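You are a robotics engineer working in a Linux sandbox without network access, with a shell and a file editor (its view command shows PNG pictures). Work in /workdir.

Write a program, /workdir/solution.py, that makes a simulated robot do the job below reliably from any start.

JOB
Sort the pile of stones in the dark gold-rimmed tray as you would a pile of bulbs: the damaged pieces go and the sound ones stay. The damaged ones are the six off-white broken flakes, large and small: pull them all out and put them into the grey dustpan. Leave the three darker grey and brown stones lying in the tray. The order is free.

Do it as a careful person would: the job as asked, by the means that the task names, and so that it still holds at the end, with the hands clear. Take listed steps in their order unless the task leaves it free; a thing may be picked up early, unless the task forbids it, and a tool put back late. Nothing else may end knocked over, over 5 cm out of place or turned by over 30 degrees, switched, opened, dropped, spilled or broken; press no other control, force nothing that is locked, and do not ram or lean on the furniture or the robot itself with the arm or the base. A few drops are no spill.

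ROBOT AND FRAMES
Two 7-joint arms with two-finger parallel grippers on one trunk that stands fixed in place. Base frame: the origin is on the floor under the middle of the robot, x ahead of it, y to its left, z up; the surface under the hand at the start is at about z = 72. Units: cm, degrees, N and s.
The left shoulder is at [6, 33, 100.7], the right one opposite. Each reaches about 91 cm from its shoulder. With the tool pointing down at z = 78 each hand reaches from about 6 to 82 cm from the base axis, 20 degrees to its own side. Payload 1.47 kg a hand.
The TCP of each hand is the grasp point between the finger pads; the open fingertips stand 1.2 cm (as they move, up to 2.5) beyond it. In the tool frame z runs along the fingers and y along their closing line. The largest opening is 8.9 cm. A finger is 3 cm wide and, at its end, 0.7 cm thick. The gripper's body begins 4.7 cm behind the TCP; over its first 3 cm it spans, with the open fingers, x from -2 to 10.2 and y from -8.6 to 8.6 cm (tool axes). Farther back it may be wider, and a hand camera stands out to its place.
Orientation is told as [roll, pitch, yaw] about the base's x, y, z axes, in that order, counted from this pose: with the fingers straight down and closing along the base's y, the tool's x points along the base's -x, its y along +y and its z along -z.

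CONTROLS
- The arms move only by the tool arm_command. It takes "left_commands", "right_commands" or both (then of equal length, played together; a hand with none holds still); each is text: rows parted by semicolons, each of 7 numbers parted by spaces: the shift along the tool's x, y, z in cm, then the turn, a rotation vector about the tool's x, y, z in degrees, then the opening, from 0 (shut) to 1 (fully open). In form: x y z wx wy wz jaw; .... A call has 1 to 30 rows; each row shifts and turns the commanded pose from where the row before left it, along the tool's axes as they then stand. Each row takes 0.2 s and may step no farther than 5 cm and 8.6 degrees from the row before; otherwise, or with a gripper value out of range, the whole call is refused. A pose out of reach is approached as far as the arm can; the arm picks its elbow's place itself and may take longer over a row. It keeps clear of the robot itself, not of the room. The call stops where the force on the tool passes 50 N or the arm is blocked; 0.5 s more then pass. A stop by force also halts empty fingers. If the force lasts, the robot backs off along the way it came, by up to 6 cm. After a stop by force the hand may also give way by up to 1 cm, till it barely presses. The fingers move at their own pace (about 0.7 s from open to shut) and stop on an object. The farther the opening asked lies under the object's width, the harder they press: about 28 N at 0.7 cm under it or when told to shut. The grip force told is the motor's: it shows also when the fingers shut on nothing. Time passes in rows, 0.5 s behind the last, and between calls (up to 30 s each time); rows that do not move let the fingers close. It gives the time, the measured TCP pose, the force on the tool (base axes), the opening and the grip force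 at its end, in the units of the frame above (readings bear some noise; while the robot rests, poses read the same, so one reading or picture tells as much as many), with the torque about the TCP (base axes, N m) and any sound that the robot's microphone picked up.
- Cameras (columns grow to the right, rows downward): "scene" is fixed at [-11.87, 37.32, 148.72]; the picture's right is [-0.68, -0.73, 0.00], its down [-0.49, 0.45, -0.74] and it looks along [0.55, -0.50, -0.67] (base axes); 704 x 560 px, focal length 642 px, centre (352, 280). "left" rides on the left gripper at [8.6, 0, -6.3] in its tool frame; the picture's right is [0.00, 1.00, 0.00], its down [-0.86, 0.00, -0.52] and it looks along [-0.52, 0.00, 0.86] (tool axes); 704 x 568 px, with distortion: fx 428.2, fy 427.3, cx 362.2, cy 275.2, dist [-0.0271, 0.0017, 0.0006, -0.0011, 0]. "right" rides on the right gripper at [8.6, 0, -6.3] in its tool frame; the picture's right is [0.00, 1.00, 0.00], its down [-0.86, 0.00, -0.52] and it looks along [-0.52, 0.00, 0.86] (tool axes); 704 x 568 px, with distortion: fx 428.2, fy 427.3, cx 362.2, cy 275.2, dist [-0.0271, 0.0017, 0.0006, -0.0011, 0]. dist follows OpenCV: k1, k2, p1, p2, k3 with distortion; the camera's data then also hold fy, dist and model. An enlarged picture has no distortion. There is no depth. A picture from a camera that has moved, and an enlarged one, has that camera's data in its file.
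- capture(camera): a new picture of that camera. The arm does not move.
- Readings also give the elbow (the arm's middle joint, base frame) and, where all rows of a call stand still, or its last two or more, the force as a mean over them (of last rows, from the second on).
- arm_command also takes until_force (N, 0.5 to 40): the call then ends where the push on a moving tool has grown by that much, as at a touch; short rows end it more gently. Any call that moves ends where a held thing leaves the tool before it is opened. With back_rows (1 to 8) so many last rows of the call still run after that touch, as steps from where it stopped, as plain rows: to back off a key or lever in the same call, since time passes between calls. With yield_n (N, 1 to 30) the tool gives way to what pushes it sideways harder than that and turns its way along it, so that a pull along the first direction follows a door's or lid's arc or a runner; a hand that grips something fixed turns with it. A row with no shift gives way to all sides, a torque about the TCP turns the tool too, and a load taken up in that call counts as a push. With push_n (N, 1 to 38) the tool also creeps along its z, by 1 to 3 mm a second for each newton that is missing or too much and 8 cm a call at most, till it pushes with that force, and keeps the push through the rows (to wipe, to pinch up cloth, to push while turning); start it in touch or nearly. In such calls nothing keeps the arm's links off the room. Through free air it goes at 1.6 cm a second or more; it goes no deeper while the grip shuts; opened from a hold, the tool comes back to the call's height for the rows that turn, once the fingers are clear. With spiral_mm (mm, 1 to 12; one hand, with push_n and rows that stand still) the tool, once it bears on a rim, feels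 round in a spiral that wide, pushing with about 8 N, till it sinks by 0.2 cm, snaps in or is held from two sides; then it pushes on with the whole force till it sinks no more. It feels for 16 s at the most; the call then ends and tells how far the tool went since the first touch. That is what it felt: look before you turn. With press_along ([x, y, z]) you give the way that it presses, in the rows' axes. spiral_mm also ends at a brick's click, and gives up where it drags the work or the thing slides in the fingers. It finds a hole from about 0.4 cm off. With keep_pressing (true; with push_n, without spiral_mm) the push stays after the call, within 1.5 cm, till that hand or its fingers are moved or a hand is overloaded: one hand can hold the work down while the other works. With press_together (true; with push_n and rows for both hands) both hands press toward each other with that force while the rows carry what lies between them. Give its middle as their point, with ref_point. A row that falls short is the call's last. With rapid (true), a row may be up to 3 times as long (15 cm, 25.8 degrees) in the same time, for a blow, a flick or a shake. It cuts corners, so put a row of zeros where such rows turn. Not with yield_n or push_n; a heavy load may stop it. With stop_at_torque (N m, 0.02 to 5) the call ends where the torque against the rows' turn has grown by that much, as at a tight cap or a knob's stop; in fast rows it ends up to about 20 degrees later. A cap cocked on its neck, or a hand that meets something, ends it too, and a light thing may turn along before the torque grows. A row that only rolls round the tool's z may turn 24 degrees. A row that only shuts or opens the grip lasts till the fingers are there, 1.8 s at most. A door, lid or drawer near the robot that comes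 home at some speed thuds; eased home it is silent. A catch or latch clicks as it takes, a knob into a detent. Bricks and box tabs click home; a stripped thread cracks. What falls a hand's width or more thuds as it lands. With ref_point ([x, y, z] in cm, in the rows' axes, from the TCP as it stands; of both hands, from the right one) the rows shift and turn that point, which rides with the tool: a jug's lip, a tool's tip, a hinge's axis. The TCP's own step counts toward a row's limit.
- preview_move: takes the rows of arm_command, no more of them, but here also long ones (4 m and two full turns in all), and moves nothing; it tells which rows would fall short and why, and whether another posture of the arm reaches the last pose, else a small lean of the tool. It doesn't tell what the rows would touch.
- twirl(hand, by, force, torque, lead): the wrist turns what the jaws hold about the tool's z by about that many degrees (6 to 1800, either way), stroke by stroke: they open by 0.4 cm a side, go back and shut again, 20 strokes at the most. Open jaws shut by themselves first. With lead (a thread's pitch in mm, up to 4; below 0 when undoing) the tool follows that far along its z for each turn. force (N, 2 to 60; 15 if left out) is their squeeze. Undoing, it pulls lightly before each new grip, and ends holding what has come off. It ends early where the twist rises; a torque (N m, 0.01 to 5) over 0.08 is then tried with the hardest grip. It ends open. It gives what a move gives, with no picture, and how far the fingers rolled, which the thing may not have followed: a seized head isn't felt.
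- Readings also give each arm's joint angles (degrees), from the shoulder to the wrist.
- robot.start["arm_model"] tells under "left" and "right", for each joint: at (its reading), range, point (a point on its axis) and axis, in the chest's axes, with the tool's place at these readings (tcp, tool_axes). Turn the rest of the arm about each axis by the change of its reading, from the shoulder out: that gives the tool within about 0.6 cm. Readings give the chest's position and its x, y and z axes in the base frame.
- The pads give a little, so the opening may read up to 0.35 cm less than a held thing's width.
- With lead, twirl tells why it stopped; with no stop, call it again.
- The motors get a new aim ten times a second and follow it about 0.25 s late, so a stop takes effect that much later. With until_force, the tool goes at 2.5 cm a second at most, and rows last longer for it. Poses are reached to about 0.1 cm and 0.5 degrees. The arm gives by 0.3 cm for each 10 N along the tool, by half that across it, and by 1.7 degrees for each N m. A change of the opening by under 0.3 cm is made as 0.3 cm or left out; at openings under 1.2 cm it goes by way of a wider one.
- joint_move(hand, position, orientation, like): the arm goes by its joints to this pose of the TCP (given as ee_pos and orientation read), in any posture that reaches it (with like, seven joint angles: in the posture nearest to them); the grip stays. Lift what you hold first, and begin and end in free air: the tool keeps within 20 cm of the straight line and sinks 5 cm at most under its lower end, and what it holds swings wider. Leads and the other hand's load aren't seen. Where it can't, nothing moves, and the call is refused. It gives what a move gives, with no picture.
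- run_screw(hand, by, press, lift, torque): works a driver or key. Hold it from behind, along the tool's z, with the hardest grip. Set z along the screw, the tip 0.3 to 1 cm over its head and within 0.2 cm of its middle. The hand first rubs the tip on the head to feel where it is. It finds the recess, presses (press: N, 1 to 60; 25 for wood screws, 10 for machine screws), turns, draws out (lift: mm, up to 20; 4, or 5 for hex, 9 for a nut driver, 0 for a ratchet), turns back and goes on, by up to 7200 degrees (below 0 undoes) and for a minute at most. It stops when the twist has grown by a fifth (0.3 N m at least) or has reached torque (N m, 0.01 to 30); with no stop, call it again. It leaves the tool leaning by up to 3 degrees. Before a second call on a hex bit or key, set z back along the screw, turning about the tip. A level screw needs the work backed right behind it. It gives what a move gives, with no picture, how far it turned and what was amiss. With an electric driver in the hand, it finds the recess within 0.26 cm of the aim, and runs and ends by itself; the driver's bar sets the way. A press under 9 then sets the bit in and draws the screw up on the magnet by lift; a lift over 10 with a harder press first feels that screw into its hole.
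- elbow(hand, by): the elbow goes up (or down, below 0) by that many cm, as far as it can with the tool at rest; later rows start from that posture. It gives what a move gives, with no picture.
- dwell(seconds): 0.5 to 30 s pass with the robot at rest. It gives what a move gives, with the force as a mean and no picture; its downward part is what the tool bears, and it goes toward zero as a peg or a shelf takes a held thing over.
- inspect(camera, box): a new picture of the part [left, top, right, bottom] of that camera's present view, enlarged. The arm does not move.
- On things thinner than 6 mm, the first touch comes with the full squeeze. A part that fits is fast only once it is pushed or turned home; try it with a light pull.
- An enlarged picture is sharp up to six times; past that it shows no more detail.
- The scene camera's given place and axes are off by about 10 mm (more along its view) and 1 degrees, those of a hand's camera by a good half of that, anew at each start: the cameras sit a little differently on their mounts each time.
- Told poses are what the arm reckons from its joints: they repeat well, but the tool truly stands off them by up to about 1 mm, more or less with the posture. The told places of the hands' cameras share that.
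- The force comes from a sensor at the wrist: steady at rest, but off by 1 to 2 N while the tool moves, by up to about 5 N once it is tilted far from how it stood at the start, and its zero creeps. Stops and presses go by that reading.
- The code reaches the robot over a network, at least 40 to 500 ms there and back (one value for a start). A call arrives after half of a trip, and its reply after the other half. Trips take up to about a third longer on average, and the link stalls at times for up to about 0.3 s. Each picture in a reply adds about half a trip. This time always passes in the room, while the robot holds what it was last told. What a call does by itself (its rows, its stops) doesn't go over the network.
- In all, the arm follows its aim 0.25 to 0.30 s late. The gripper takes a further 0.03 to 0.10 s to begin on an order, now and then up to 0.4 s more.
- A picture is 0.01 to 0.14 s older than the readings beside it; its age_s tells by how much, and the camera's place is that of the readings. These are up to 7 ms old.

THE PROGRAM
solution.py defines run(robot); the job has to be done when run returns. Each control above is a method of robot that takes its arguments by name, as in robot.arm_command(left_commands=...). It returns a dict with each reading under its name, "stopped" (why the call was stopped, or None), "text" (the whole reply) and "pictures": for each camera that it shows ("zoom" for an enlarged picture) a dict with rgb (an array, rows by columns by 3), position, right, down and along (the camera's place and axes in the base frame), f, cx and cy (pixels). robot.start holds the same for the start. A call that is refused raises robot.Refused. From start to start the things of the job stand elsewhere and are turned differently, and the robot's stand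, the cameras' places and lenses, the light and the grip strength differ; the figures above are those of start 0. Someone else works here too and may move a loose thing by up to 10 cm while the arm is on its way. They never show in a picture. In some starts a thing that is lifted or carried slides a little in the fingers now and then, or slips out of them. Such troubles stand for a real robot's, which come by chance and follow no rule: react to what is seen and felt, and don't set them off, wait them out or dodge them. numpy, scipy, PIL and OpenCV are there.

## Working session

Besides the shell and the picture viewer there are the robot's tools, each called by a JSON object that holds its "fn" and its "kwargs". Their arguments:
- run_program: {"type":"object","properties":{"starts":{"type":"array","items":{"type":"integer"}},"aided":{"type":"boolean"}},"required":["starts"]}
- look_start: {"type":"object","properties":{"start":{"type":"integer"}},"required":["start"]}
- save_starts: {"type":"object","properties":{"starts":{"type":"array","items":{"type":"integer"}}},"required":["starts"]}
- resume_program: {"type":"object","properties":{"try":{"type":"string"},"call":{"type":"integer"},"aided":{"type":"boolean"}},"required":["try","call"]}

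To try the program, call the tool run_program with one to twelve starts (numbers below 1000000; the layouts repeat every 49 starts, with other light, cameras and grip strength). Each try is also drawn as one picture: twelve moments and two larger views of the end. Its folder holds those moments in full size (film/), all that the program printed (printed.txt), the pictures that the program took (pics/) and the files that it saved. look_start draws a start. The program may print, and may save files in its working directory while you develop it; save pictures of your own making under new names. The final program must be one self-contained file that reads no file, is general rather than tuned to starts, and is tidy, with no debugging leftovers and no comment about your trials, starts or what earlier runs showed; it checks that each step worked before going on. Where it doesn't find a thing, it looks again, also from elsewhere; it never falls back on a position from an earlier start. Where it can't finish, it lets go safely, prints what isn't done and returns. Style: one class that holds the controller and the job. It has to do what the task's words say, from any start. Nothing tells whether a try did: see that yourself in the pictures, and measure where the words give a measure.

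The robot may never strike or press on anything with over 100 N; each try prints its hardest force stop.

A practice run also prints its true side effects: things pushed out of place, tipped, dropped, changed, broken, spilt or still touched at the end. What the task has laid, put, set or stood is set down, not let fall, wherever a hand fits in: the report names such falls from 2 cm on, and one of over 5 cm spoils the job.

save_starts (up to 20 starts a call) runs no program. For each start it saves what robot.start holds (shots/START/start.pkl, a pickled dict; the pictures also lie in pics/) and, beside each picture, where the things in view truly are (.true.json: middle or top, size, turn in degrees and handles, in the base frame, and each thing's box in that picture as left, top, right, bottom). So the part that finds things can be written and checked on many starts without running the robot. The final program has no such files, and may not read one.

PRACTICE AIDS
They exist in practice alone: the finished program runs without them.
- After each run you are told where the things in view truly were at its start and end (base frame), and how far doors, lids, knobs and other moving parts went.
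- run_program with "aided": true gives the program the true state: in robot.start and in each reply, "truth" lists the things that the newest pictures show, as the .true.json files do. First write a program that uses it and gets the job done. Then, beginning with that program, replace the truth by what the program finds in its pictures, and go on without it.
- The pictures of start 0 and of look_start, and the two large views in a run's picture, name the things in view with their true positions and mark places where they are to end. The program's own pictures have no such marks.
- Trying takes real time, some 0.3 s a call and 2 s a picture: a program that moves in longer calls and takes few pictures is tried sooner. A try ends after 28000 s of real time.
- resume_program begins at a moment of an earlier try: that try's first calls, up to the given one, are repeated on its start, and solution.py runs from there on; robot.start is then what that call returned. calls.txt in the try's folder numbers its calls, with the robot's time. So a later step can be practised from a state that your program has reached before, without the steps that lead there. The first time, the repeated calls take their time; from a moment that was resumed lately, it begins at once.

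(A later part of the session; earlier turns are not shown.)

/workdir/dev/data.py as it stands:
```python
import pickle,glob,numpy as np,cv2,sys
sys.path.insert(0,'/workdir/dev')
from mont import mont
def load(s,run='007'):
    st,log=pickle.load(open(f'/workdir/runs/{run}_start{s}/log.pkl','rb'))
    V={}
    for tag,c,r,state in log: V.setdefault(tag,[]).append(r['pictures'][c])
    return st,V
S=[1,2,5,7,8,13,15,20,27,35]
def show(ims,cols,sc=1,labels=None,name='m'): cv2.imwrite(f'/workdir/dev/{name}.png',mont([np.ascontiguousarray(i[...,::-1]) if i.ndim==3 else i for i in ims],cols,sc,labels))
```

```bash
cd /workdir; sed -n 720,1000p dev/main.py; cat dev/trace.py
```

```text
        corners = corners.reshape(-1, 2)
        pan = cover(view, np.r_[at_height(corners, TABLE), np.c_[corners, self.floor(corners)]])
        return ~tray & ~pan, pan

    def survey_table(self, spot, sides=ALL_SIDES):
        """Measure the flakes that lie astray round a spot. Gives the outlines of those seen in the pan."""
        views = self.look_round(spot, sides)
        space = self.map_space(spot, TABLE)
        maps = [paleness_outside(view, *self.mark_shadows(view)) for view in views]
        beside = np.linalg.norm(self.plan - self.tray[:2], axis=-1) > 15
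        self.flakes, inside = [], []
        for flake in self.measure(views, maps, space, beside, 1.08):
            outline = to_local(self.pan, flake[:, :2])
            if (np.abs(outline.mean(0)) < PAN_HALF - 0.3).all():
                inside.append(outline)
            elif lies_on_table(views, flake, self.floor):
                self.flakes.append(flake)
        return inside

    def survey_pan(self, sides=ALL_SIDES):
        self.find_pan()
        self.laid, self.blocked = self.survey_table(self.pan, sides), []
        self.count = max(self.count, len(self.laid))

    # ------------------------------------------------------------ picking

    def floor(self, xy):
        """The height of the tray, the pan or the table."""
        radius = np.linalg.norm(xy - self.tray[:2], axis=-1)
        height = np.interp(radius, TRAY_R, TRAY_H) * (radius < TRAY_R[-1] + 0.3)
        if self.pan is not None and radius.max() > TRAY_R[-1]:
            height = np.maximum(height, pan_height(to_local(self.pan, xy)))
        return TABLE + height

    def raised(self, flake):
        return np.mean(flake[:, 2] - self.floor(flake[:, :2]))

    def ground(self, flake):
        """A function of x and y that tells how high things stand round a flake."""
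        inward = (ndimage.distance_transform_edt(self.stones) - ndimage.distance_transform_edt(~self.stones)) * CELL
        profile = (-1.1, 0.6, 0.8, 1.1) if self.raised(flake) > PERCHED else (-1.1, 0.8, 1.4, 1.6)
        height = np.maximum(self.felt, TRAY_FLOOR + np.interp(inward, (-0.45, -0.15, 0.4, 1.2), profile))
        for other in self.flakes:
            if other is not flake:
                height[outside(other[::3], self.plan) < 0.15] = other[:, 2].max() + 0.3
        things = self.lookup(height)
        return lambda xy: np.maximum(self.floor(xy), things(xy))

    def hover(self, flake, tips, opening):
        """Bring the fingertips over a pose, and tell whether the flake still lies as it was measured."""
        self.rise(TRAVEL - 4, step=2)
        self.raise_elbow()
        self.move(backed(tips, tip_length(opening) + 7), opening)
        place = np.r_[flake[:, :2].mean(0), tips[3]]
        confirmed = any(np.linalg.norm((place - other)[:2]) < 0.4 for other in self.gone[-1:])
        if confirmed or still_shows(self.look(), flake):
            return True
        self.gone.append(place)
        return False

    def land(self, tips, depth):
        """Bring the fingertips down to a pose and on by some depth, or till they touch."""
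        pose = backed(tips, tip_length(self.gap()))
        if self.pose()[2] < pose[2] + 2 or self.move(backed(pose, 1.8), step=0.5, until_force=4.0):
            self.move(backed(pose, -depth), step=0.2, until_force=2.0)

    def seat_fingers(self, grip):
        """Bring the fingers down round a flake, and close up to it. Where they land too high, note what they felt."""
        self.land(grip.level, 0.9)
        if backed(self.pose(), -tip_length(self.gap()))[2] < grip.level[2] + 0.5:
            self.move(backed(self.pose(), 0.25), grip.width + 0.25)
            self.land(grip.level, 0.9)
        tips = backed(self.pose(), -tip_length(self.gap()))
        if tips[2] < grip.level[2]:
            return True
        x, y = np.moveaxis(np.abs(to_local(tips[[0, 1, 3]], self.plan)), -1, 0)
        under = (x < FINGER_WIDTH / 2 + 0.3) & (np.abs(y - (self.gap() + FINGER_THICKNESS) / 2) < 0.7)
        if (under & self.stones).any():
            under &= self.stones
        self.felt[under] = tips[2] - (self.plan[under] - tips[:2]) @ tips[4:]
        self.move(backed(self.pose(), 0.3), grip.opening)
        return False

    def rake(self, stroke):
        """Draw a finger lightly over the ground, so that it drops behind a flake and takes it along."""
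        self.land(stroke.start, 1.8)
        self.move(self.pose() + np.r_[stroke.way, 0, 0, 0, 0], step=0.07, push_n=2.0)

    def squeeze(self):
        """Shut the fingers step by step, their tips at one height. Tells whether they come to rest on something."""
        for _ in range(12):
            gap, touching = self.gap(), self.holding()
            if gap < 0.9:
                return False
            self.move(backed(self.pose(), max(0, tip_length(gap - 0.5) - tip_length(gap))), gap - 0.9)
            if touching and gap - self.gap() < 0.2:
                break
        return self.holding()

    def pinch(self, grip):
        """Shut the seated fingers and lift a little. Gives the pose the flake was taken in, if it is held."""
        if self.squeeze() and self.gap() < grip.width + 0.6:
            pose, gap = self.pose(), self.gap()
            self.move(backed(pose, 1.5), step=0.5)
            if self.holding() and gap - self.gap() < 0.3:
                self.opening = 0
                return pose
            if self.holding():
                self.feel(1.5)
        self.move(self.pose(), grip.opening)
        return None

    def pick(self, flake):
        """Take a flake up, or else rake it to where it can be taken. Gives the pose it was taken in, or None."""
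        middle, raised = flake[:, :2].mean(0), self.raised(flake)
        for _ in range(3):
            ground = self.ground(flake)
            grip = plan_grip(flake, ground, self.misses)
            promise = grip.score + (0.2 if raised > PERCHED else -1 if raised > PROPPED else 0)
            if promise < GOOD_GRIP:
                stroke = plan_rake(flake, self.floor, ground, self.lookup(way_out(ground(self.plan))), self.raked)
                if stroke.score > max(0.3, 0.8 + 2 * promise):
                    if self.hover(flake, stroke.start, stroke.opening):
                        self.rake(stroke)
                        self.raked.append(np.r_[middle, stroke.start[3]])
                    break
            if grip.score == NO_WAY or not self.hover(flake, grip.level, grip.opening):
                break
            if self.seat_fingers(grip):
                taken = self.pinch(grip)
                if taken is not None:
                    return taken
                self.misses.append(np.r_[middle, grip.level[3]])
                break
            self.move(backed(self.pose(), 3), step=1)
        self.move(backed(self.pose(), 3), step=1)
        return None

    # ------------------------------------------------------------ placing

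    def plan_spot(self, outline, taken):
        """A pose over the pan where the held flake and the opening fingers have room."""
        step = 0.25
        floor = lattice(*[np.arange(-half - 8, half + 8, step) for half in PAN_HALF])
        walls = (PAN_HALF - np.abs(floor)).min(-1)
        free = np.min([outside(other, floor) for other in self.laid + self.blocked] + [walls + 9], 0)
        knuckle_room = np.interp(floor[..., 0], (-3, 8), (1.5, 0.3))
        body = np.concatenate([outline.mean(0) + size * (outline[::4] - outline.mean(0)) for size in (0.3, 0.65, 1)])
        fingers = finger_points(self.gap() + 0.8)
        parts = ((body, np.minimum(free, 3 * walls - 2.5)),
                 (fingers[fingers[:, 2] == 0, :2], np.minimum(free + 0.4, 3 * (walls - knuckle_room) - 1.4)))
        spots = floor[::2, ::2][walls[::2, ::2] > 2.4]
        options = []
        for yaw in wrist_yaw(self.pan[2] + np.arange(0, 360, 15), self.pan, 360):
            if abs(yaw - bearing(self.pan) + 180) > 130:
                continue
            spin = turn(yaw - self.pan[2])[:2, :2].T
            room = np.min([sample(np.float32(clear.T), (spots[:, None] + points @ spin - floor[0, 0]) / step).min(1)
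                           for points, clear in parts], 0)
            score = 20 * np.minimum(room, 0.7) - spots[:, 0] + 0.7 * np.abs(spots[:, 1])
            for i in np.argsort(-score)[:20]:
                lean = turn(yaw - taken[3])[:2, :2] @ taken[4:]
                options.append((score[i], np.r_[to_base(self.pan, spots[i]), self.pose()[2], yaw, lean]))
        options.sort(key=lambda option: -option[0])
        return next((pose for _, pose in options if in_reach(pose[:3], pose[4:])), options[0][1])

    def carry(self, outline, taken, hang):
        """Carry the held flake low to a free spot over the pan. Tells whether it is still held there."""
        start, goal = self.pose(), self.plan_spot(outline, taken)
        handle = to_base(self.pan, np.linspace((HANDLE_END, 0), (-PAN_HALF[0], 0), 10))
        goal[2] = CARRY + hang
        if cKDTree(handle).query(np.linspace(start[:2], goal[:2], 40))[0].min() < np.abs(outline).max() + 3:
            goal[2] = TABLE + HANDLE_TOP + 1 + hang
        self.rise(goal[2], step=1)
        if self.holding():
            self.move(goal, step=2.5)
        return self.holding()

    def deliver(self, flake, taken):
        """Set the held flake down on the floor of the pan. Tells whether it got there."""
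        outline = to_local(taken[[0, 1, 3]], flake[:, :2])
        hang = max(taken[2] - flake[:, 2].min() + 0.4, tip_length(self.gap()))
        for allowance in (1.1, 1.1, 1.8, 1.8, 3.0):
            if not self.carry(outline, taken, hang):
                return False
            if self.pan_has_moved():
                self.find_pan()
                if not self.carry(outline, taken, hang):
                    return False
            pose = self.pose()
            self.move(np.r_[pose[:2], TABLE + hang - 1.5, pose[3:]], step=0.3, until_force=2.0)
            if not self.holding():
                return False
            pose = self.pose()
            spot = to_local(self.pan, to_base(pose[[0, 1, 3]], outline))
            excess = pose[2] - hang - TABLE - PAN_FLOOR
            if excess < allowance:
                self.let_go()
                self.laid.append(spot)
                self.count += 1
                return True
            self.blocked.append(spot)
            if excess > 2.5:
                self.find_pan()
        raise Unfinished("no free spot was found in the dustpan")

    def let_go(self):
        self.move(backed(self.pose(), 0.1), self.gap() + 0.9)
        self.rise(TRAVEL - 4, step=2)

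    # ------------------------------------------------------------ the job

    def find_strays(self, sides):
        """Look on the table: at the clues, then round the pan and the tray, though not behind the tray."""
        rings = np.concatenate([place[:2] + 20 * circle(6) for place in (self.tray, self.pan)])
        spots = list(rings[(rings[:, 0] > 25) & (rings < self.tray[:2] - (5, 16)).any(1)])
        self.clues += [flake.mean(0) for flake in self.flakes]
        while self.clues or spots:
            spot = (self.clues or spots).pop()
            self.survey_table(spot, sides)
            nearest = min(self.flakes, key=lambda flake: distance(flake, spot), default=None)
            if nearest is not None and 8 < distance(nearest, spot) < 16:
                spot = nearest.mean(0)
                self.survey_table(spot, sides)
            self.flakes = [flake for flake in self.flakes if distance(flake, spot) <= 8]
            if self.flakes:
                self.clues.append(spot)
                return True
        return False

    def search(self):
        """Look for the flakes that are still to be fetched. Tells whether there are any."""
        for sides in (ALL_SIDES, OTHER_SIDES):
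            self.survey_tray(sides)
            in_tray = self.flakes
            if in_tray and len(self.laid) < FLAKES:
                return True
            self.survey_pan(sides)
            if len(self.laid) >= FLAKES or (self.count >= FLAKES and not in_tray and not self.flakes):
                return False
            if not in_tray and self.find_strays(sides):
                return True
        raise Unfinished(f"{len(self.laid)} were counted in it, and no other was found")

    def sort(self):
        """Fetch the flakes, the large ones first; one that resists waits for the others."""
        self.move(np.array(LEFT_REST), hand="left")
        tried = []
        while self.flakes or self.search():
            if len(tried) == 36:
                raise Unfinished(f"{len(self.flakes)} could not be gripped")
            if self.pan is None:
                self.find_pan()
            flake = min(self.flakes, key=lambda f: (sum(distance(f, place) < 1 for place in tried) // 2, -len(f)))
            tried.append(flake.mean(0)[:2])
            rest = [other for other in self.flakes if other is not flake]
            shaken = self.raised(flake) > PROPPED
            taken = self.pick(flake)
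            delivered = taken is not None and self.deliver(flake, taken)
            if taken is not None and not delivered:
                self.clues.append(self.pose()[:2])
                self.survey_pan()
            self.flakes = rest if delivered and not shaken else []

    def run(self):
        try:
            self.sort()
        except (Unfinished, self.robot.Refused) as reason:
            print(f"Not all six flakes are known to be in the dustpan: {reason}.")
            if self.holding():
                self.move(self.pose() * (1, 1, 0, 1, 1, 1) + (0, 0, TABLE, 0, 0, 0), step=0.5, until_force=2.0)
                self.let_go()
        self.rise(TRAVEL + 10)


def run(robot):
    FlakeSorter(robot).run()


# ---- dev tracing
import time as _time, pickle as _pickle
np.set_printoptions(suppress=True,precision=2,linewidth=250)
_L=open('log.txt','w');_D=[0];_N=[0];_EV=[]
_Q=[0]
def _quiet(f):
    def g(*a,**k):
        _Q[0]+=1
        try: return f(*a,**k)
        finally: _Q[0]-=1
    return g
def _log(*a):
    if not _Q[0]: print('  '*_D[0]+' '.join(str(x) for x in a),file=_L,flush=True)
def _fmt(x):
    if isinstance(x,np.ndarray): return str(x) if x.size<=6 else 'mean'+str(x.reshape(-1,x.shape[-1]).mean(0))
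    if isinstance(x,SimpleNamespace): return 'v%s'%getattr(x,'n','') if hasattr(x,'rgb') else '{'+' '.join(k+'='+_fmt(v) for k,v in vars(x).items() if k!='points')+'}'
    if isinstance(x,(list,tuple)): return '('+','.join(_fmt(v) for v in x)+')'
    if isinstance(x,float) or isinstance(x,np.floating): return '%.2f'%x
    return getattr(x,'__name__',None) or str(x)
def _wrap(name,f,meth=True):
    def g(*a,**k):
        args=' '.join([_fmt(x) for x in a[meth:]]+[n+'='+_fmt(v) for n,v in k.items()])
        if name=='move':
            r=f(*a,**k);st=a[0].state;h=k.get('hand','right')
            _log('#%d'%_N[0],'move',args,'->',r,a[0].pose(h),'F',st[h+'_contact_force'],'gap',st[h+'_finger_gap'],st[h+'_grasp_force'],'t',st['time_s'],(st['stopped'] or '')[30:75])
            return r
        if name in('look','look_scene'):
            r=f(*a,**k);r.n=_N[0];_log('#%d'%_N[0],name)
            d=dict(vars(r));d.pop('shadow',0);d['rgb']=cv2.imencode('.png',np.uint8(np.rint(r.rgb)))[1];d['usable']=cv2.imencode('.png',np.uint8(r.usable))[1]
            d.update(tray=a[0].tray,pan=a[0].pan,pose=a[0].pose(),gap=a[0].gap(),flakes=a[0].flakes,truth=_EV[-1] if _EV else None)
            _pickle.dump(d,open('v%03d.pkl'%_N[0],'wb'));return r
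        _log(name,args);_D[0]+=1;t=_time.process_time()
        try: r=f(*a,**k)
        finally: _D[0]-=1
        _log('=',name,_fmt(r),'cpu %.1f'%(_time.process_time()-t))
        if name.startswith('survey'): _log('   flakes',_fmt(a[0].flakes),'tray',a[0].tray,'mount',a[0].mount*[1,1,1,57,57,57])
        return r
    return g
for _n,_f in list(vars(FlakeSorter).items()):
    if callable(_f) and _n not in('__init__','pose','gap','holding','rise','feel','ground','raised','raise_elbow','floor','lookup','mark_shadows'): setattr(FlakeSorter,_n,_wrap(_n,_f))
locate=_wrap('locate',locate,False);plan_grip=_wrap('plan_grip',plan_grip,False);plan_rake=_wrap('plan_rake',_quiet(plan_rake),False)
class _R:
    def __init__(s,r): s.r=r;s.start=r.start;s.Refused=r.Refused
    def __getattr__(s,n):
        def g(**k):
            _N[0]+=1;r=getattr(s.r,n)(**k)
            if 'truth' in r:_EV[:]=[r['truth']]
            if n not in('arm_command','capture'):_log('#%d'%_N[0],n,r.get('right_joint angles'))
            return r
        return g
def run(robot):
    FlakeSorter(_R(robot)).run()
```

```bash
cd /workdir; cp dev/main.py dev/main_v6.py; cat dev/main.py dev/trace.py > solution.py; python -m py_compile solution.py && echo ok; df -h . | tail -1
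```

```text
ok
/dev/vda        252G  5.1G   77G   7% /
```

{"fn": "run_program", "kwargs": {"starts": [132,133,134,135,136,137,138,139]}}

```text
start 132: the program ran to its end; ended at 418 s after 196 calls; force stops 0; side effects: none; picture: runs/021_start132/film.png
truly, at the start (base frame, cm): plaster chip middle [54.1, 4.1, 74.3], turned -99.0 degrees; dustpan middle [48.3, -25.1, 75.2], turned -169.0 degrees; plaster chip middle [53.1, 10.9, 75.2], turned -90.0 degrees; plaster chip middle [45.0, 7.4, 75.5], turned -93.0 degrees; plaster chip middle [43.1, 17.2, 74.2], turned 0.0 degrees; plaster chip middle [36.1, 9.8, 73.7], turned -90.0 degrees; plaster chip middle [40.4, 0.0, 74.0], turned -30.0 degrees; stone middle [45.2, 9.9, 74.1], turned 0.0 degrees; plain tray middle [45.0, 8.0, 74.1], turned -90.0 degrees; brick chip middle [52.4, 8.9, 74.0], turned -90.0 degrees; stone middle [44.8, 5.5, 73.9], turned 0.0 degrees
truly, at the end (base frame, cm): plaster chip middle [42.2, -22.9, 73.0], turned 161.0 degrees; dustpan middle [48.3, -25.1, 75.2], turned -169.0 degrees; plaster chip middle [43.1, -33.6, 72.9], turned -115.0 degrees; plaster chip middle [48.6, -31.8, 73.0], turned -115.0 degrees; plaster chip middle [46.7, -19.3, 73.3], turned -4.0 degrees; plaster chip middle [47.0, -25.1, 72.9], turned -168.0 degrees; plaster chip middle [39.7, -18.3, 73.2], turned 18.0 degrees; knotted plastic bag middle [33.4, 59.5, 74.0]; stone middle [44.8, 5.5, 73.9], turned 0.0 degrees; plain tray middle [45.0, 8.0, 74.1], turned -90.0 degrees; stone middle [45.4, 10.0, 74.1], turned 1.0 degrees; brick chip middle [51.2, 8.5, 73.9], turned -90.0 degrees; plain tray middle [61.6, 62.9, 89.6], turned 72.0 degrees; plain tray middle [61.6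, 62.9, 88.5], turned -126.0 degrees

start 133: the program ran to its end; ended at 582 s after 249 calls; force stops 0; side effects: none; picture: runs/021_start133/film.png
truly, at the start (base frame, cm): plaster chip middle [59.1, 14.1, 74.3], turned -99.0 degrees; dustpan middle [62.9, -21.0, 75.2], turned 78.0 degrees; plaster chip middle [58.1, 20.9, 75.2], turned -90.0 degrees; plaster chip middle [50.0, 17.4, 75.5], turned -93.0 degrees; plaster chip middle [48.1, 27.2, 74.2], turned 0.0 degrees; plaster chip middle [41.1, 19.8, 73.7], turned -90.0 degrees; plaster chip middle [45.4, 10.0, 74.0], turned -30.0 degrees; stone middle [50.2, 19.9, 74.1], turned 0.0 degrees; plain tray middle [50.0, 18.0, 74.1], turned -90.0 degrees; brick chip middle [57.4, 18.9, 74.0], turned -90.0 degrees; stone middle [49.8, 15.5, 73.9], turned 0.0 degrees
truly, at the end (base frame, cm): plaster chip middle [66.9, -15.8, 73.0], turned -67.0 degrees; dustpan middle [62.9, -21.0, 75.2], turned 78.0 degrees; plaster chip middle [57.5, -12.8, 72.9], turned 144.0 degrees; plaster chip middle [56.8, -19.0, 73.0], turned 118.0 degrees; plaster chip middle [68.6, -22.2, 73.3], turned -117.0 degrees; plaster chip middle [62.7, -21.1, 72.9], turned 94.0 degrees; plaster chip middle [72.6, -16.5, 73.2], turned -101.0 degrees; blue ring punch middle [86.0, -34.0, 77.6], turned -90.0 degrees; yellow dot punch middle [86.3, -38.3, 77.6], turned -90.0 degrees; lid of the wax tin middle [57.0, -50.0, 74.1], turned -90.0 degrees; tin of wax middle [57.0, -50.0, 73.2], turned -90.0 degrees; green star punch middle [86.0, -42.0, 77.6], turned -90.0 degrees; punch block middle [86.0, -40.0, 74.1], turned -90.0 degrees; white line punch middle [85.7, -46.0, 77.6], turned -90.0 degrees;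 knotted plastic bag middle [38.4, 69.5, 74.0]

start 134: the program ran to its end; ended at 513 s after 231 calls; force stops 0; side effects: none; picture: runs/021_start134/film.png
truly, at the start (base frame, cm): plaster chip middle [54.1, 4.1, 74.3], turned -99.0 degrees; dustpan middle [48.3, -30.8, 75.2], turned 149.0 degrees; plaster chip middle [53.1, 10.9, 75.2], turned -90.0 degrees; plaster chip middle [45.0, 7.4, 75.5], turned -93.0 degrees; plaster chip middle [43.1, 17.2, 74.2], turned 0.0 degrees; plaster chip middle [36.1, 9.8, 73.7], turned -90.0 degrees; plaster chip middle [40.4, 0.1, 74.0], turned -30.0 degrees; stone middle [45.2, 10.0, 74.1], turned 0.0 degrees; plain tray middle [45.0, 8.0, 74.1], turned -90.0 degrees; brick chip middle [52.4, 8.9, 74.0], turned -90.0 degrees; stone middle [44.8, 5.5, 73.9], turned 0.0 degrees; knotted plastic bag middle [33.4, 59.5, 74.0]
truly, at the end (base frame, cm): plaster chip middle [42.1, -28.9, 73.0], turned -101.0 degrees; dustpan middle [48.3, -30.8, 75.2], turned 149.0 degrees; plaster chip middle [39.2, -33.5, 72.9], turned -145.0 degrees; plaster chip middle [44.1, -36.0, 73.0], turned -158.0 degrees; plaster chip middle [51.3, -25.9, 73.3], turned -53.0 degrees; plaster chip middle [43.7, -23.0, 73.0], turned -162.0 degrees; plaster chip middle [46.2, -31.1, 73.2], turned -146.0 degrees; knotted plastic bag middle [33.4, 59.5, 74.0]; lid of the wax tin middle [52.0, -60.0, 74.1], turned -90.0 degrees; tin of wax middle [52.0, -60.0, 73.2], turned -90.0 degrees; plain tray middle [61.9, 63.6, 94.1], turned -90.0 degrees; plain tray middle [61.7, 63.3, 93.0], turned 36.0 degrees; plain tray middle [61.7, 63.1, 91.8], turned 72.0 degrees; plain tray middle [61.5, 63.1, 90.7], turned 144.0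 degrees; plain tray middle [61.6, 62.9, 89.6], turned 72.0 degrees; plain tray middle [61.6, 62.9, 88.5], turned -126.0 degrees

start 135: the program ran to its end; ended at 404 s after 206 calls; force stops 0; side effects: none; picture: runs/021_start135/film.png
truly, at the start (base frame, cm): plaster chip middle [59.1, 14.1, 74.3], turned -99.0 degrees; dustpan middle [47.8, -22.4, 75.2], turned 104.0 degrees; plaster chip middle [58.1, 20.9, 75.2], turned -90.0 degrees; plaster chip middle [50.0, 17.4, 75.5], turned -93.0 degrees; plaster chip middle [48.1, 27.2, 74.2], turned 0.0 degrees; plaster chip middle [41.1, 19.8, 73.7], turned -90.0 degrees; plaster chip middle [45.4, 10.0, 74.0], turned -30.0 degrees; stone middle [50.2, 19.9, 74.1], turned 0.0 degrees; plain tray middle [50.0, 18.0, 74.1], turned -90.0 degrees; stone middle [49.8, 15.5, 73.9], turned 0.0 degrees; brick chip middle [57.4, 18.9, 74.0], turned -90.0 degrees
truly, at the end (base frame, cm): plaster chip middle [49.2, -16.9, 73.0], turned -125.0 degrees; dustpan middle [47.8, -22.4, 75.2], turned 104.0 degrees; plaster chip middle [40.2, -18.7, 72.9], turned 155.0 degrees; plaster chip middle [41.5, -23.5, 73.0], turned 158.0 degrees; plaster chip middle [53.5, -21.5, 73.3], turned 87.0 degrees; plaster chip middle [47.4, -21.5, 72.9], turned 150.0 degrees; plaster chip middle [54.9, -13.8, 73.2], turned -83.0 degrees; lid of the wax tin middle [57.0, -50.0, 74.1], turned -90.0 degrees; tin of wax middle [57.0, -50.0, 73.2], turned -90.0 degrees; knotted plastic bag middle [38.4, 69.5, 74.0]

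start 136: the program ran to its end; ended at 545 s after 270 calls; force stops 0; side effects: none; picture: runs/021_start136/film.png
truly, at the start (base frame, cm): plaster chip middle [54.1, 9.1, 74.3], turned -99.0 degrees; dustpan middle [40.4, -25.8, 75.2], turned -125.0 degrees; plaster chip middle [53.1, 15.9, 75.2], turned -90.0 degrees; plaster chip middle [45.0, 12.4, 75.5], turned -93.0 degrees; plaster chip middle [43.1, 22.2, 74.2], turned 0.0 degrees; plaster chip middle [36.1, 14.8, 73.7], turned -90.0 degrees; plaster chip middle [40.4, 5.0, 74.0], turned -30.0 degrees; stone middle [45.2, 14.9, 74.1], turned 0.0 degrees; plain tray middle [45.0, 13.0, 74.1], turned -90.0 degrees; stone middle [44.8, 10.5, 73.9], turned 0.0 degrees; brick chip middle [52.4, 13.9, 74.0], turned -90.0 degrees; denim rag middle [86.6, 21.1, 107.4], its own corners [[69.4, 25.3, 107.5], [83.3, 5.6, 106.8], [102.4, 18.6, 107.4], [92.2, 39.0, 107.5]], 100% lying open
truly, at the end (base frame, cm): plaster chip middle [37.8, -28.6, 73.0], turned -64.0 degrees; dustpan middle [40.4, -25.8, 75.2], turned -125.0 degrees; plaster chip middle [30.9, -26.9, 72.9], turned 121.0 degrees; plaster chip middle [44.4, -29.7, 72.9], turned 137.0 degrees; plaster chip middle [35.6, -23.0, 73.3], turned 39.0 degrees; plaster chip middle [39.1, -21.5, 73.7], turned -38.0 degrees; plaster chip middle [44.0, -36.2, 73.2], turned -116.0 degrees; lid of the wax tin middle [52.0, -55.0, 74.1], turned -90.0 degrees; tin of wax middle [52.0, -55.0, 73.2], turned -90.0 degrees; knotted plastic bag middle [33.4, 64.5, 74.0]; felt buffing block middle [50.0, -63.5, 73.7], turned -10.0 degrees

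start 137: the program ran to its end; ended at 146 s after 97 calls; force stops 0; side effects: none; picture: runs/021_start137/film.png
truly, at the start (base frame, cm): plaster chip middle [54.1, 14.1, 74.3], turned -99.0 degrees; dustpan middle [39.6, -23.6, 75.2], turned 107.0 degrees; plaster chip middle [53.1, 20.9, 75.2], turned -90.0 degrees; plaster chip middle [45.0, 17.4, 75.5], turned -93.0 degrees; plaster chip middle [43.1, 27.2, 74.2], turned 0.0 degrees; plaster chip middle [36.1, 19.8, 73.7], turned -90.0 degrees; plaster chip middle [40.4, 10.1, 74.0], turned -30.0 degrees; stone middle [44.8, 15.5, 73.9], turned 0.0 degrees; plain tray middle [62.1, 73.7, 95.2], turned 36.0 degrees; plain tray middle [61.9, 73.6, 94.1], turned -90.0 degrees; plain tray middle [62.5, 74.4, 96.3], turned -72.0 degrees; plain tray middle [45.0, 18.0, 74.1], turned -90.0 degrees; plain tray middle [61.7, 73.3, 93.0], turned 36.0 degrees; plain tray middle [62.7, 75.1, 97.4], turned -162.0 degrees; plain tray middle [61.7, 73.1, 91.8], turned 72.0 degrees; stone middle [45.2, 20.0, 74.1], turned 0.0 degrees
truly, at the end (base frame, cm): plaster chip middle [54.1, 14.1, 74.3], turned -99.0 degrees; dustpan middle [39.6, -23.6, 75.2], turned 107.0 degrees; plaster chip middle [53.1, 20.9, 75.2], turned -90.0 degrees; plaster chip middle [45.0, 17.4, 75.5], turned -93.0 degrees; plaster chip middle [43.1, 27.2, 74.2], turned 0.0 degrees; plaster chip middle [36.1, 19.8, 73.7], turned -90.0 degrees; plaster chip middle [40.4, 10.1, 74.0], turned -30.0 degrees; stone middle [44.8, 15.5, 73.9], turned 0.0 degrees; stone middle [45.2, 20.0, 74.1], turned 0.0 degrees; plain tray middle [45.0, 18.0, 74.1], turned -90.0 degrees; brick chip middle [52.4, 18.9, 74.0], turned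 -90.0 degrees; knotted plastic bag middle [33.4, 69.5, 74.0]; denim rag middle [86.6, 26.1, 107.4], its own corners [[69.4, 30.3, 107.5], [83.3, 10.6, 106.8], [102.4, 23.6, 107.4], [92.2, 44.1, 107.5]], 100% lying open
Not all six flakes are known to be in the dustpan: the tray was not found.

start 138: the program ran to its end; ended at 503 s after 236 calls; force stops 0; side effects: none; picture: runs/021_start138/film.png
truly, at the start (base frame, cm): plaster chip middle [54.1, 9.1, 74.3], turned -99.0 degrees; dustpan middle [49.6, -24.7, 75.2], turned 13.0 degrees; plaster chip middle [53.1, 15.9, 75.2], turned -90.0 degrees; plaster chip middle [45.0, 12.4, 75.5], turned -93.0 degrees; plaster chip middle [43.1, 22.2, 74.2], turned 0.0 degrees; plaster chip middle [36.1, 14.8, 73.7], turned -90.0 degrees; plaster chip middle [40.4, 5.1, 74.0], turned -30.0 degrees; stone middle [45.2, 15.0, 74.1], turned 0.0 degrees; plain tray middle [45.0, 13.0, 74.1], turned -90.0 degrees; stone middle [44.8, 10.5, 73.9], turned 0.0 degrees; brick chip middle [52.4, 13.9, 74.0], turned -90.0 degrees
truly, at the end (base frame, cm): plaster chip middle [54.3, -21.4, 73.0], turned 152.0 degrees; dustpan middle [49.6, -24.7, 75.2], turned 13.0 degrees; plaster chip middle [51.5, -24.4, 72.9], turned 139.0 degrees; plaster chip middle [49.1, -31.7, 73.0], turned 124.0 degrees; plaster chip middle [47.9, -19.0, 73.3], turned -6.0 degrees; plaster chip middle [56.4, -30.4, 73.0], turned 115.0 degrees; plaster chip middle [53.8, -15.0, 73.2], turned -164.0 degrees; knotted plastic bag middle [33.4, 64.5, 74.0]; lid of the wax tin middle [52.0, -55.0, 74.1], turned -90.0 degrees; stone middle [44.9, 10.6, 73.9], turned -2.0 degrees; tin of wax middle [52.0, -55.0, 73.2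], turned -90.0 degrees; blue ring punch middle [81.0, -39.0, 77.6], turned -90.0 degrees; plain tray middle [45.0, 13.0, 74.1], turned -90.0 degrees

start 139: the program ran to its end; ended at 521 s after 228 calls; force stops 0; side effects: none; picture: runs/021_start139/film.png
truly, at the start (base frame, cm): plaster chip middle [54.1, 14.1, 74.3], turned -99.0 degrees; dustpan middle [49.9, -23.9, 75.2], turned -96.0 degrees; plaster chip middle [53.1, 20.9, 75.2], turned -90.0 degrees; plaster chip middle [45.0, 17.4, 75.5], turned -93.0 degrees; plaster chip middle [43.1, 27.2, 74.2], turned 0.0 degrees; plaster chip middle [36.1, 19.8, 73.7], turned -90.0 degrees; plaster chip middle [40.4, 10.0, 74.0], turned -30.0 degrees; stone middle [45.2, 19.9, 74.1], turned 0.0 degrees; plain tray middle [45.0, 18.0, 74.1], turned -90.0 degrees; brick chip middle [52.4, 18.9, 74.0], turned -90.0 degrees; stone middle [44.8, 15.5, 73.9], turned 0.0 degrees
truly, at the end (base frame, cm): plaster chip middle [52.0, -31.1, 73.0], turned -91.0 degrees; dustpan middle [49.9, -23.9, 75.2], turned -96.0 degrees; plaster chip middle [57.5, -32.8, 72.9], turned 132.0 degrees; plaster chip middle [56.3, -25.8, 73.0], turned -45.0 degrees; plaster chip middle [44.9, -23.2, 73.3], turned -114.0 degrees; plaster chip middle [42.1, -28.8, 73.0], turned 139.0 degrees; plaster chip middle [51.2, -26.3, 73.2], turned -30.0 degrees; lid of the wax tin middle [52.0, -50.0, 74.1], turned -90.0 degrees; tin of wax middle [52.0, -50.0, 73.2], turned -90.0 degrees; felt buffing block middle [50.0, -58.5, 73.7], turned -10.0 degrees; blue ring punch middle [81.0, -34.0, 77.6], turned -90.0 degrees; knotted plastic bag middle [33.4, 69.5, 74.0]; yellow dot punch middle [81.3, -38.3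, 77.6], turned -90.0 degrees; green star punch middle [81.0, -42.0, 77.6], turned -90.0 degrees; white line punch middle [80.7, -46.0, 77.6], turned -90.0 degrees; punch block middle [81.0, -40.0, 74.1], turned -90.0 degrees
```

```bash
cd /workdir; cut -c1-260 runs/021_start137/log.txt | head -90; ls runs/021_start137/pics | head -50
```

```text
run 
  sort 
    #1 move [ 27.  49. 112.   0.   0.   0.] hand=left -> True [ 26.99  49.   112.04   0.    -0.    -0.  ] F [-0.3, -0.1, 0.3] gap 8.88 0.2 t 2.0 
    search 
      survey_tray (-150,-90,-30,30,90,150)
        find tray tray_pattern None (-150,-90,-30,30,90,150) 23 0.25
          #2 look_scene
          locate (v2) tray_pattern
          = locate ([45.8 18.2  0. ],0.64) cpu 0.0
          look_round [45.8 18.2  0. ] (-150,-90,-30,30,90,150) 23
            #3 move [40.99 16.24 95.   22.14  0.    0.  ] 8.89 -> True [40.99 16.26 95.01 22.3   0.   -0.  ] F [0.1, -0.1, -0.2] gap 8.88 0.0 t 4.4 
            #4 look
            #5 move [ 41.7   21.39  95.   -37.86   0.     0.  ] 8.89 -> True [ 41.7   21.33  94.96 -37.9   -0.     0.01] F [-0.3, 0.0, -0.1] gap 8.88 0.1 t 7.3 
            #6 look
            #7 move [ 46.16  22.85  95.   -97.86  -0.04  -0.05] 8.89 -> True [ 46.21  22.9   95.   -98.14  -0.04  -0.05] F [0.2, 0.2, -0.2] gap 8.88 0.1 t 10.3 
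            #8 look
            #9 move [  50.22   19.7    95.   -157.86   -0.04   -0.05] 8.89 -> True [  50.19   19.69   94.96 -157.66   -0.04   -0.04] F [0.2, -0.2, 0.1] gap 8.88 0.0 t 13.0 
            #10 look
            #11 move [  49.9    15.01   95.   -217.86    0.      0.  ] 8.89 -> True [  49.87   14.98   94.97 -217.7     0.     -0.01] F [0.1, -0.1, -0.2] gap 8.88 0.1 t 15.9 
            #12 look
            #13 move [  45.09   13.06   95.   -277.86    0.      0.  ] 8.89 -> True [  45.17   13.11   94.99 -277.8     0.      0.  ] F [0.0, -0.1, 0.1] gap 8.88 0.2 t 18.9 
            #14 look
          = look_round (v4,v6,v8,v10,v12,v14) cpu 0.3
          locate (v4,v6,v8,v10,v12,v14) tray_pattern [45.8 18.2  0. ] (16,16)
          = locate ([44.9 17.9  0. ],0.21) cpu 0.2
          #15 look_scene
          locate (v15) tray_pattern
          = locate ([45.7 18.1  0. ],0.62) cpu 0.0
          look_round [45.7 18.1  0. ] (-150,-90,-30,30,90,150) 23
            #16 move [  45.17   13.11   96.   -277.8     0.      0.  ] -> True [  45.16   13.08   96.09 -277.7     0.      0.  ] F [0.2, 0.1, 0.0] gap 8.88 0.0 t 20.5 
            #17 joint_move [50.0, 4.5, -0.3, 106.1, -0.1, 69.4, 147.4]
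            #18 move [  44.99   12.96   95.   -277.84    0.      0.  ] 8.89 -> True [  45.06   13.02   94.97 -277.7     0.      0.  ] F [0.0, -0.1, 0.2] gap 8.88 0.0 t 23.6 
            #19 look
            #20 move [  49.8    14.92   95.   -217.84    0.      0.  ] 8.89 -> True [  49.76   14.89   94.96 -217.8     0.     -0.  ] F [0.3, 0.1, 0.0] gap 8.88 0.1 t 26.3 
            #21 look
            #22 move [  50.12   19.6    95.   -157.84   -0.04   -0.05] 8.89 -> True [  50.16   19.58   95.07 -158.16   -0.04   -0.05] F [0.1, -0.5, 0.2] gap 8.88 0.0 t 29.2 
            #23 look
            #24 move [ 46.06  22.75  95.   -97.84  -0.04  -0.05] 8.89 -> True [ 46.04  22.79  94.97 -97.55  -0.04  -0.05] F [-0.1, -0.1, 0.1] gap 8.88 0.0 t 32.2 
            #25 look
            #26 move [ 41.6   21.28  95.   -37.84   0.     0.  ] 8.89 -> True [ 41.64  21.26  95.02 -38.2    0.     0.  ] F [0.0, 0.0, 0.0] gap 8.88 0.0 t 34.9 
            #27 look
            #28 move [40.89 16.14 95.   22.16  0.    0.  ] 8.89 -> True [40.88 16.12 95.   22.4  -0.   -0.  ] F [0.4, -0.2, -0.1] gap 8.88 0.1 t 37.9 
            #29 look
          = look_round (v19,v21,v23,v25,v27,v29) cpu 0.3
          locate (v19,v21,v23,v25,v27,v29) tray_pattern [45.7 18.1  0. ] (16,16)
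          = locate ([44.9 18.   0. ],0.22) cpu 0.2
          #30 look_scene
          look_round (45,-42) (0) 38
            #31 move [40.88 16.12 96.   22.4  -0.   -0.  ] -> True [40.85 16.13 96.06 22.3  -0.   -0.  ] F [0.0, -0.2, -0.3] gap 8.88 0.0 t 39.5 
            #32 joint_move [51.4, 4.7, 3.3, 106.0, -0.2, 69.4, -147.6]
            #34 move [  57.8   -44.95  110.   -192.99    0.      0.  ] 8.89 -> True [  57.82  -44.97  110.18 -192.8     0.     -0.  ] F [0.3, -0.2, -0.1] gap 8.88 0.1 t 48.8 
            #35 look
          = look_round (v35) cpu 0.1
          look_round (48,-18) (0) 38
            #36 move [  60.37  -13.58  110.   -160.35    0.      0.  ] 8.89 -> True [  60.44  -13.55  109.92 -160.6     0.      0.  ] F [-0.2, -0.2, -0.1] gap 8.88 0.1 t 51.4 
            #37 look
          = look_round (v37) cpu 0.0
          look_round (42,8) (0) 38
            #38 move [  49.48   16.52  110.   -131.28   -0.12   -0.14] 8.89 -> True [  49.34   16.49  110.02 -131.2    -0.12   -0.14] F [0.3, -0.2, 0.1] gap 8.88 0.1 t 54.2 
            #39 look
          = look_round (v39) cpu 0.0
          locate (v35,v37,v39) tray_pattern
          = locate ([44.8 17.5  0. ],0.71) cpu 0.1
          look_round [44.8 17.5  0. ] (-150,-90,-30,30,90,150) 23
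            #40 move [40.   15.52 95.   22.46  0.    0.  ] 8.89 -> True [40.07 15.5  95.01 22.7   0.   -0.  ] F [-0.1, -0.1, -0.1] gap 8.88 0.0 t 59.6 
            #41 look
            #42 move [ 40.68  20.66  95.   -37.54   0.     0.  ] 8.89 -> True [ 40.65  20.69  94.97 -37.7    0.     0.  ] F [0.1, -0.1, 0.3] gap 8.88 0.0 t 62.6 
            #43 look
            #44 move [ 45.36  22.48  95.   -97.54  -0.01  -0.02] 8.89 -> True [ 45.4   22.48  95.06 -97.31  -0.02  -0.02] F [0.3, 0.1, 0.2] gap 8.88 0.1 t 65.3 
            #45 look
            #46 move [  49.47   19.33   95.   -157.54   -0.01   -0.02] 8.89 -> True [  49.47   19.32   94.93 -157.6    -0.02   -0.01] F [0.2, 0.1, 0.0] gap 8.88 0.0 t 68.2 
            #47 look
            #48 move [  48.92   14.34   95.   -217.54    0.      0.  ] 8.89 -> True [  48.89   14.33   95.12 -217.6     0.01   -0.  ] F [0.1, 0.1, -0.1] gap 8.88 0.1 t 71.0 
            #49 look
            #50 move [  44.12   12.35   95.   -277.54    0.      0.  ] 8.89 -> True [  44.12   12.35   94.89 -277.3    -0.      0.  ] F [0.4, -0.1, -0.4] gap 8.88 0.0 t 73.7 
            #51 look
          = look_round (v41,v43,v45,v47,v49,v51) cpu 0.2
          locate (v41,v43,v45,v47,v49,v51) tray_pattern [44.8 17.5  0. ] (16,16)
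          = locate ([45.  17.6  0. ],0.23) cpu 0.1
          #52 look_scene
          look_round (45,-42) (0) 38
            #53 move [  44.12   12.35   96.   -277.3    -0.      0.  ] -> True [  44.12   12.33   96.   -277.7    -0.      0.  ] F [0.2, -0.5, 0.0] gap 8.88 0.0 t 75.3 
            #54 joint_move [48.6, 4.4, 1.3, 106.3, 0.1, 69.1, 147.5]
            #55 move [  57.8   -44.95  110.   -192.99    0.      0.  ] 8.89 -> True [  57.69  -44.99  110.16 -193.3     0.     -0.  ] F [0.4, 0.0, 0.0] gap 8.88 0.0 t 80.4 
            #56 look
          = look_round (v56) cpu 0.0
          look_round (48,-18) (0) 38
            #57 joint_move [-12.0, 4.5, -1.1, 106.1, 0.2, 69.2, 0.3]
            #58 move [  60.37  -13.58  110.   -160.35    0.      0.  ] 8.89 -> True [  60.3   -13.63  109.89 -160.1     0.      0.  ] F [0.2, 0.2, -0.1] gap 8.88 0.1 t 84.6 
            #59 look
000_left.json
000_left.png
000_right.json
000_right.png
000_scene.json
000_scene.png
002_scene.json
002_scene.png
004_right.json
004_right.png
007_right.json
007_right.png
009_right.json
009_right.png
012_right.json
012_right.png
014_right.json
014_right.png
017_right.json
017_right.png
018_scene.json
018_scene.png
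022_right.json
022_right.png
025_right.json
025_right.png
027_right.json
027_right.png
030_right.json
030_right.png
032_right.json
032_right.png
035_right.json
035_right.png
036_scene.json
036_scene.png
042_right.json
042_right.png
044_right.json
044_right.png
047_right.json
047_right.png
050_right.json
050_right.png
052_right.json
052_right.png
055_right.json
055_right.png
057_right.json
057_right.png
```

View /workdir/runs/021_start137/film.png

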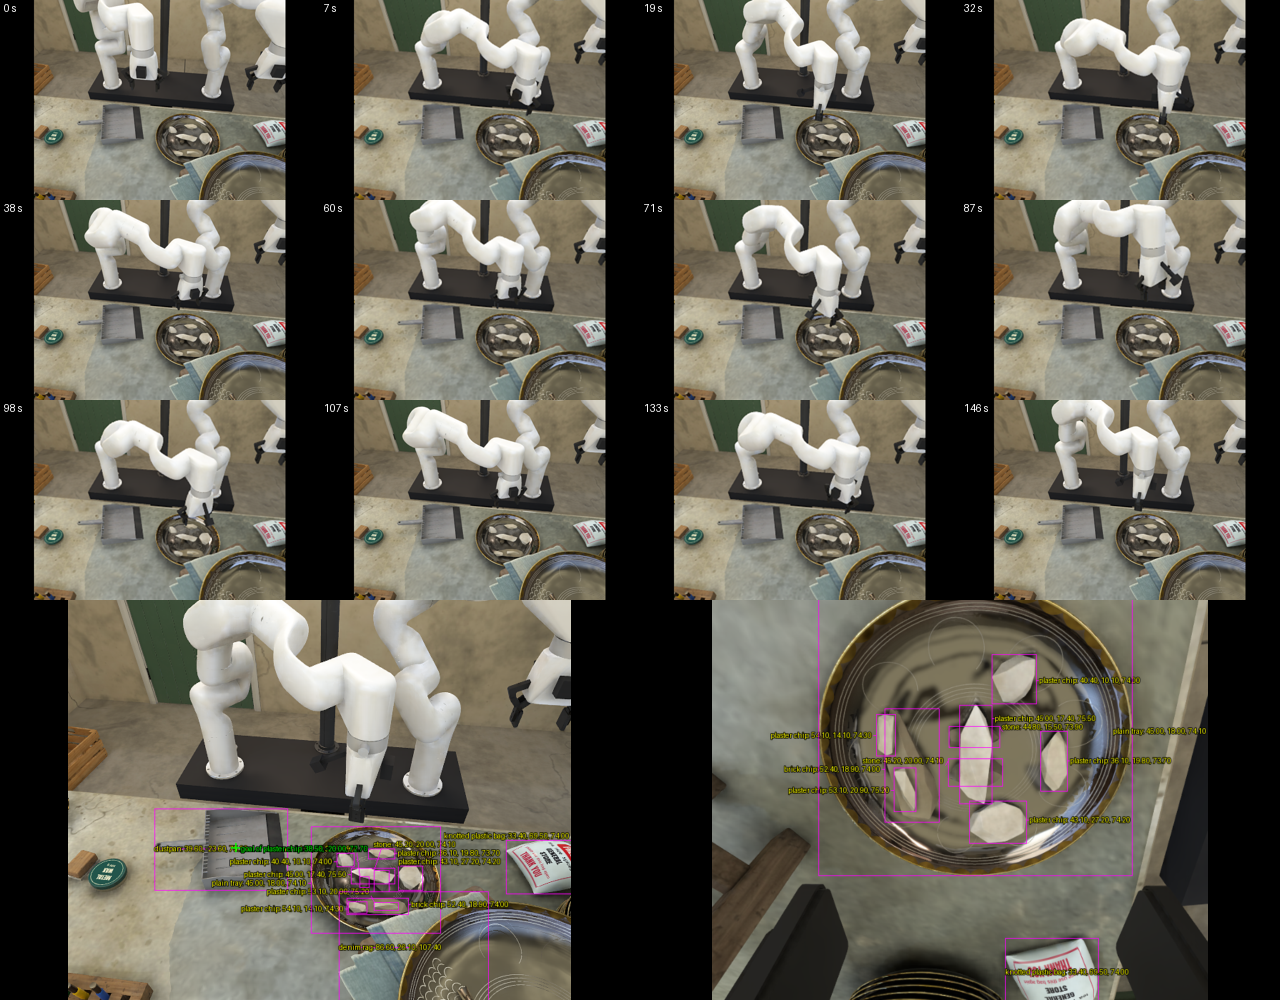

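```bash
cd /workdir; cat dev/rep.py; for d in runs/02[01]_* runs/018_*; do echo -n "$d: "; grep -A1 'tray_pattern \[.*(16,16)' $d/log.txt | grep '= locate' | sed 's/.*,\([0-9.-]*\)) cpu.*/\1/' | tr '\n' ' '; echo -n " | pan: ";  grep -A1 'pan_pattern \[.*(16,16)' $d/log.txt | grep '= locate' | sed 's/.*,\([0-9.-]*\)) cpu.*/\1/' | tr '\n' ' '; grep -m1 -o 'mount.*' $d/log.txt || echo; done
```

```text
import pickle,glob,re,cv2,numpy as np,time,sys
from types import SimpleNamespace
import main as M
from data import show
np.set_printoptions(suppress=True,precision=2,linewidth=220)
FL=np.array([[9.1,-3.9,74.3],[8.1,2.9,75.2],[0,-.6,75.5],[-1.9,9.2,74.2],[-8.9,1.8,73.7],[-4.6,-8,74]])
def view(d,n,mount=None):
    v=SimpleNamespace(**pickle.load(open(f'{d}/v{int(n):03d}.pkl','rb')))
    v.rgb=cv2.imdecode(v.rgb,1).astype(np.float32);v.usable=cv2.imdecode(v.usable,0).astype(np.float32)
    v.shadow=lambda xy:0
    if mount is not None:v.mount=mount
    return v
def rounds(d): return [[int(x) for x in re.findall(r'v(\d+)',l)] for l in open(d+'/log.txt') if '= look_round' in l]
def dirs(p): return sorted(glob.glob('/workdir/runs/'+p+'*'))
def snap(c): return np.array([45+5*round((c[0]-45)/5),8+5*round((c[1]-8)/5)],float)
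def job(d,k):
    R=rounds(d);J=M.FlakeSorter(SimpleNamespace(start=None));tv=[view(d,n,J.mount) for n in R[k]];J.pan=tv[0].pan
    tr=M.locate(tv,M.tray_pattern,(47,13),(10,10))[0];J.find=lambda *a:(tr,tv);J.survey_tray();J.tv=tv;return J
def draw(J,sc=14,shove=False,quiet=False):
    sp=np.arange(-15,15,1/sc);xy=M.lattice(sp,sp)+J.tray[:2]
    im=J.im.copy() if hasattr(J,"im") else np.uint8(np.median([M.sample(v.rgb,M.project(v,M.at_height(xy,74.))) for v in J.tv],0))
    g=lambda p:np.rint((p[...,:2]-xy[0,0])*sc).astype(np.int32)[...,::-1].copy()
    for c in cv2.findContours(np.uint8(J.stones),cv2.RETR_LIST,cv2.CHAIN_APPROX_NONE)[0]:cv2.polylines(im,[g(J.plan[c[:,0,1],c[:,0,0]])],1,(255,128,0))
    F=sorted(J.flakes,key=len)[::-1];keep=J.flakes
    for n,f in enumerate(F):
        J.flakes=F[n:];cv2.polylines(im,[g(f)],1,(0,0,255));T=J.ground(f)
        if isinstance(T,tuple):T=T[0]
        t=time.time();p=M.plan_grip(f,T,[]);m=f.mean(0)-np.r_[J.tray[:2],0];e=np.linalg.norm(FL[:,:2]-m[:2],axis=1);tag=str(e.argmin()) if e.min()<.6 else '?'
        def tips(pose,o,c):
            P=M.finger_points(o);P=P[P[:,2]==0,:2]
            for q in g(M.to_base(pose[[0,1,3]],P)):cv2.circle(im,tuple(q.tolist()),1,c)
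        txt='\n  %s %s r%.2f'%(tag,m[:2],J.raised(f))
        if p.score>-5:
            tips(p.level,p.opening,(0,255,0) if p.score>.1 else (255,0,0))
            txt+=' az %.0f %s w %.2f score %.2f'%((p.level[3]+90)%180,p.level[4:],p.width,p.score)
        if p.score-.5*(M.PROPPED<J.raised(f)<M.PERCHED)<.25:
            W=M.way_out(T(J.plan));r=M.plan_rake(f,J.floor,T,J.lookup(W),[])
            for lv in (.01,3,6,9,12,15,18):
                for c in cv2.findContours(np.uint8(W<lv),cv2.RETR_LIST,cv2.CHAIN_APPROX_NONE)[0] if lv<1 else []:cv2.polylines(im,[g(J.plan[c[:,0,1],c[:,0,0]])],1,(0,128,128))
            if r.score>-5:
                cv2.arrowedLine(im,tuple(g(r.start).tolist()),tuple(g(r.start[:2]+r.way).tolist()),(255,0,255),2);tips(r.start,r.opening,(255,0,255))
                txt+=' RAKE %s %s %.2f t%.1f'%(r.way,r.start[4:],r.score,time.time()-t)
        if not quiet or tag in '01?' or p.score<.2:print(txt,end='')
        else:print(' %s:%.2f'%(tag,p.score),end='')
    J.flakes=keep
    return im
runs/020_start124: 0.47 0.92 0.91 0.91 0.92  | pan: 0.79 0.76 mount [ 0.14 -0.57  0.84 -0.04  0.14  0.05]
runs/020_start125: 0.88 0.92 0.92 0.92 0.92 0.92  | pan: 0.83 0.81 mount [0.   0.18 0.29 0.08 0.09 0.03]
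runs/020_start126: 0.83 0.90 0.89 0.90 0.90 0.89 0.90  | pan: 0.86 0.87 mount [-0.2   0.16  0.28 -0.02 -0.03 -0.01]
runs/020_start127: 0.48 0.90 0.90 0.91 0.90 0.91 0.90 0.90  | pan: 0.91 0.87 mount [ 0.24 -0.06 -0.88 -0.03 -0.02 -0.01]
runs/020_start128: 0.65 0.91 0.90 0.91 0.91 0.91  | pan: 0.85 0.84 mount [ 0.31  0.42  0.08 -0.04 -0.01 -0.01]
runs/020_start129: 0.71 0.91 0.92 0.91 0.92 0.91 0.91  | pan: 0.91 0.89 0.90 mount [ 0.48  0.09  0.55 -0.07  0.16  0.06]
runs/020_start130: 0.65 0.90 0.90 0.90 0.90 0.90  | pan: 0.84 0.84 mount [ 0.32 -0.39 -0.7  -0.09 -0.1  -0.04]
runs/020_start131: 0.34 0.91 0.92 0.91 0.91 0.91 0.91  | pan: 0.80 0.83 0.75 mount [-0.41 -0.55  1.07  0.15 -0.06 -0.02]
runs/021_start132: 0.52 0.88 0.89 0.89 0.88  | pan: 0.81 0.81 mount [-0.56  0.25  0.14 -0.04 -0.11 -0.04]
runs/021_start133: 0.83 0.89 0.88 0.89 0.88 0.89 0.89  | pan: 0.84 0.80 mount [ 0.25  0.07  0.54  0.04 -0.01 -0.  ]
runs/021_start134: 0.53 0.90 0.90 0.90 0.90 0.90  | pan: 0.77 0.79 0.77 mount [ 0.02  0.08 -0.73  0.04 -0.09 -0.03]
runs/021_start135: 0.81 0.91 0.91 0.90 0.91  | pan: 0.86 0.67 0.85 mount [-0.18  0.15  0.75 -0.08 -0.16 -0.04]
runs/021_start136: 0.45 0.89 0.91 0.88 0.90 0.89 0.91  | pan: 0.84 0.85 0.85 mount [ 0.67  0.3  -0.19 -0.21 -0.06 -0.02]
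runs/021_start137: 0.21 0.22 0.23 0.22 0.23  | pan: 
runs/021_start138: 0.67 0.90 0.90 0.90 0.90 0.90  | pan: 0.82 0.81 mount [ 0.33 -0.52 -0.47 -0.01 -0.01 -0.01]
runs/021_start139: 0.57 0.89 0.90 0.89 0.89 0.90  | pan: 0.90 0.91 mount [ 0.69  0.04  0.07 -0.1   0.05  0.02]
runs/018_start116: 0.71 0.90 0.89 0.90 0.90 0.89 0.88  | pan: 0.88 0.88 0.88 mount [-0.06  0.19 -0.12 -0.06 -0.07 -0.03]
runs/018_start117: 0.32 0.88 0.89 0.88 0.88 0.88  | pan: 0.86 0.84 mount [-0.11  0.68 -1.06 -0.1  -0.02 -0.  ]
runs/018_start118: 0.83 0.90 0.91 0.91 0.91 0.91 0.91  | pan: 0.80 0.80 mount [ 0.33  0.07  0.43 -0.11  0.06  0.02]
runs/018_start119: 0.82 0.89 0.88 0.88 0.89 0.88  | pan: 0.91 0.89 mount [-0.09 -0.03  0.69  0.02  0.04  0.01]
```

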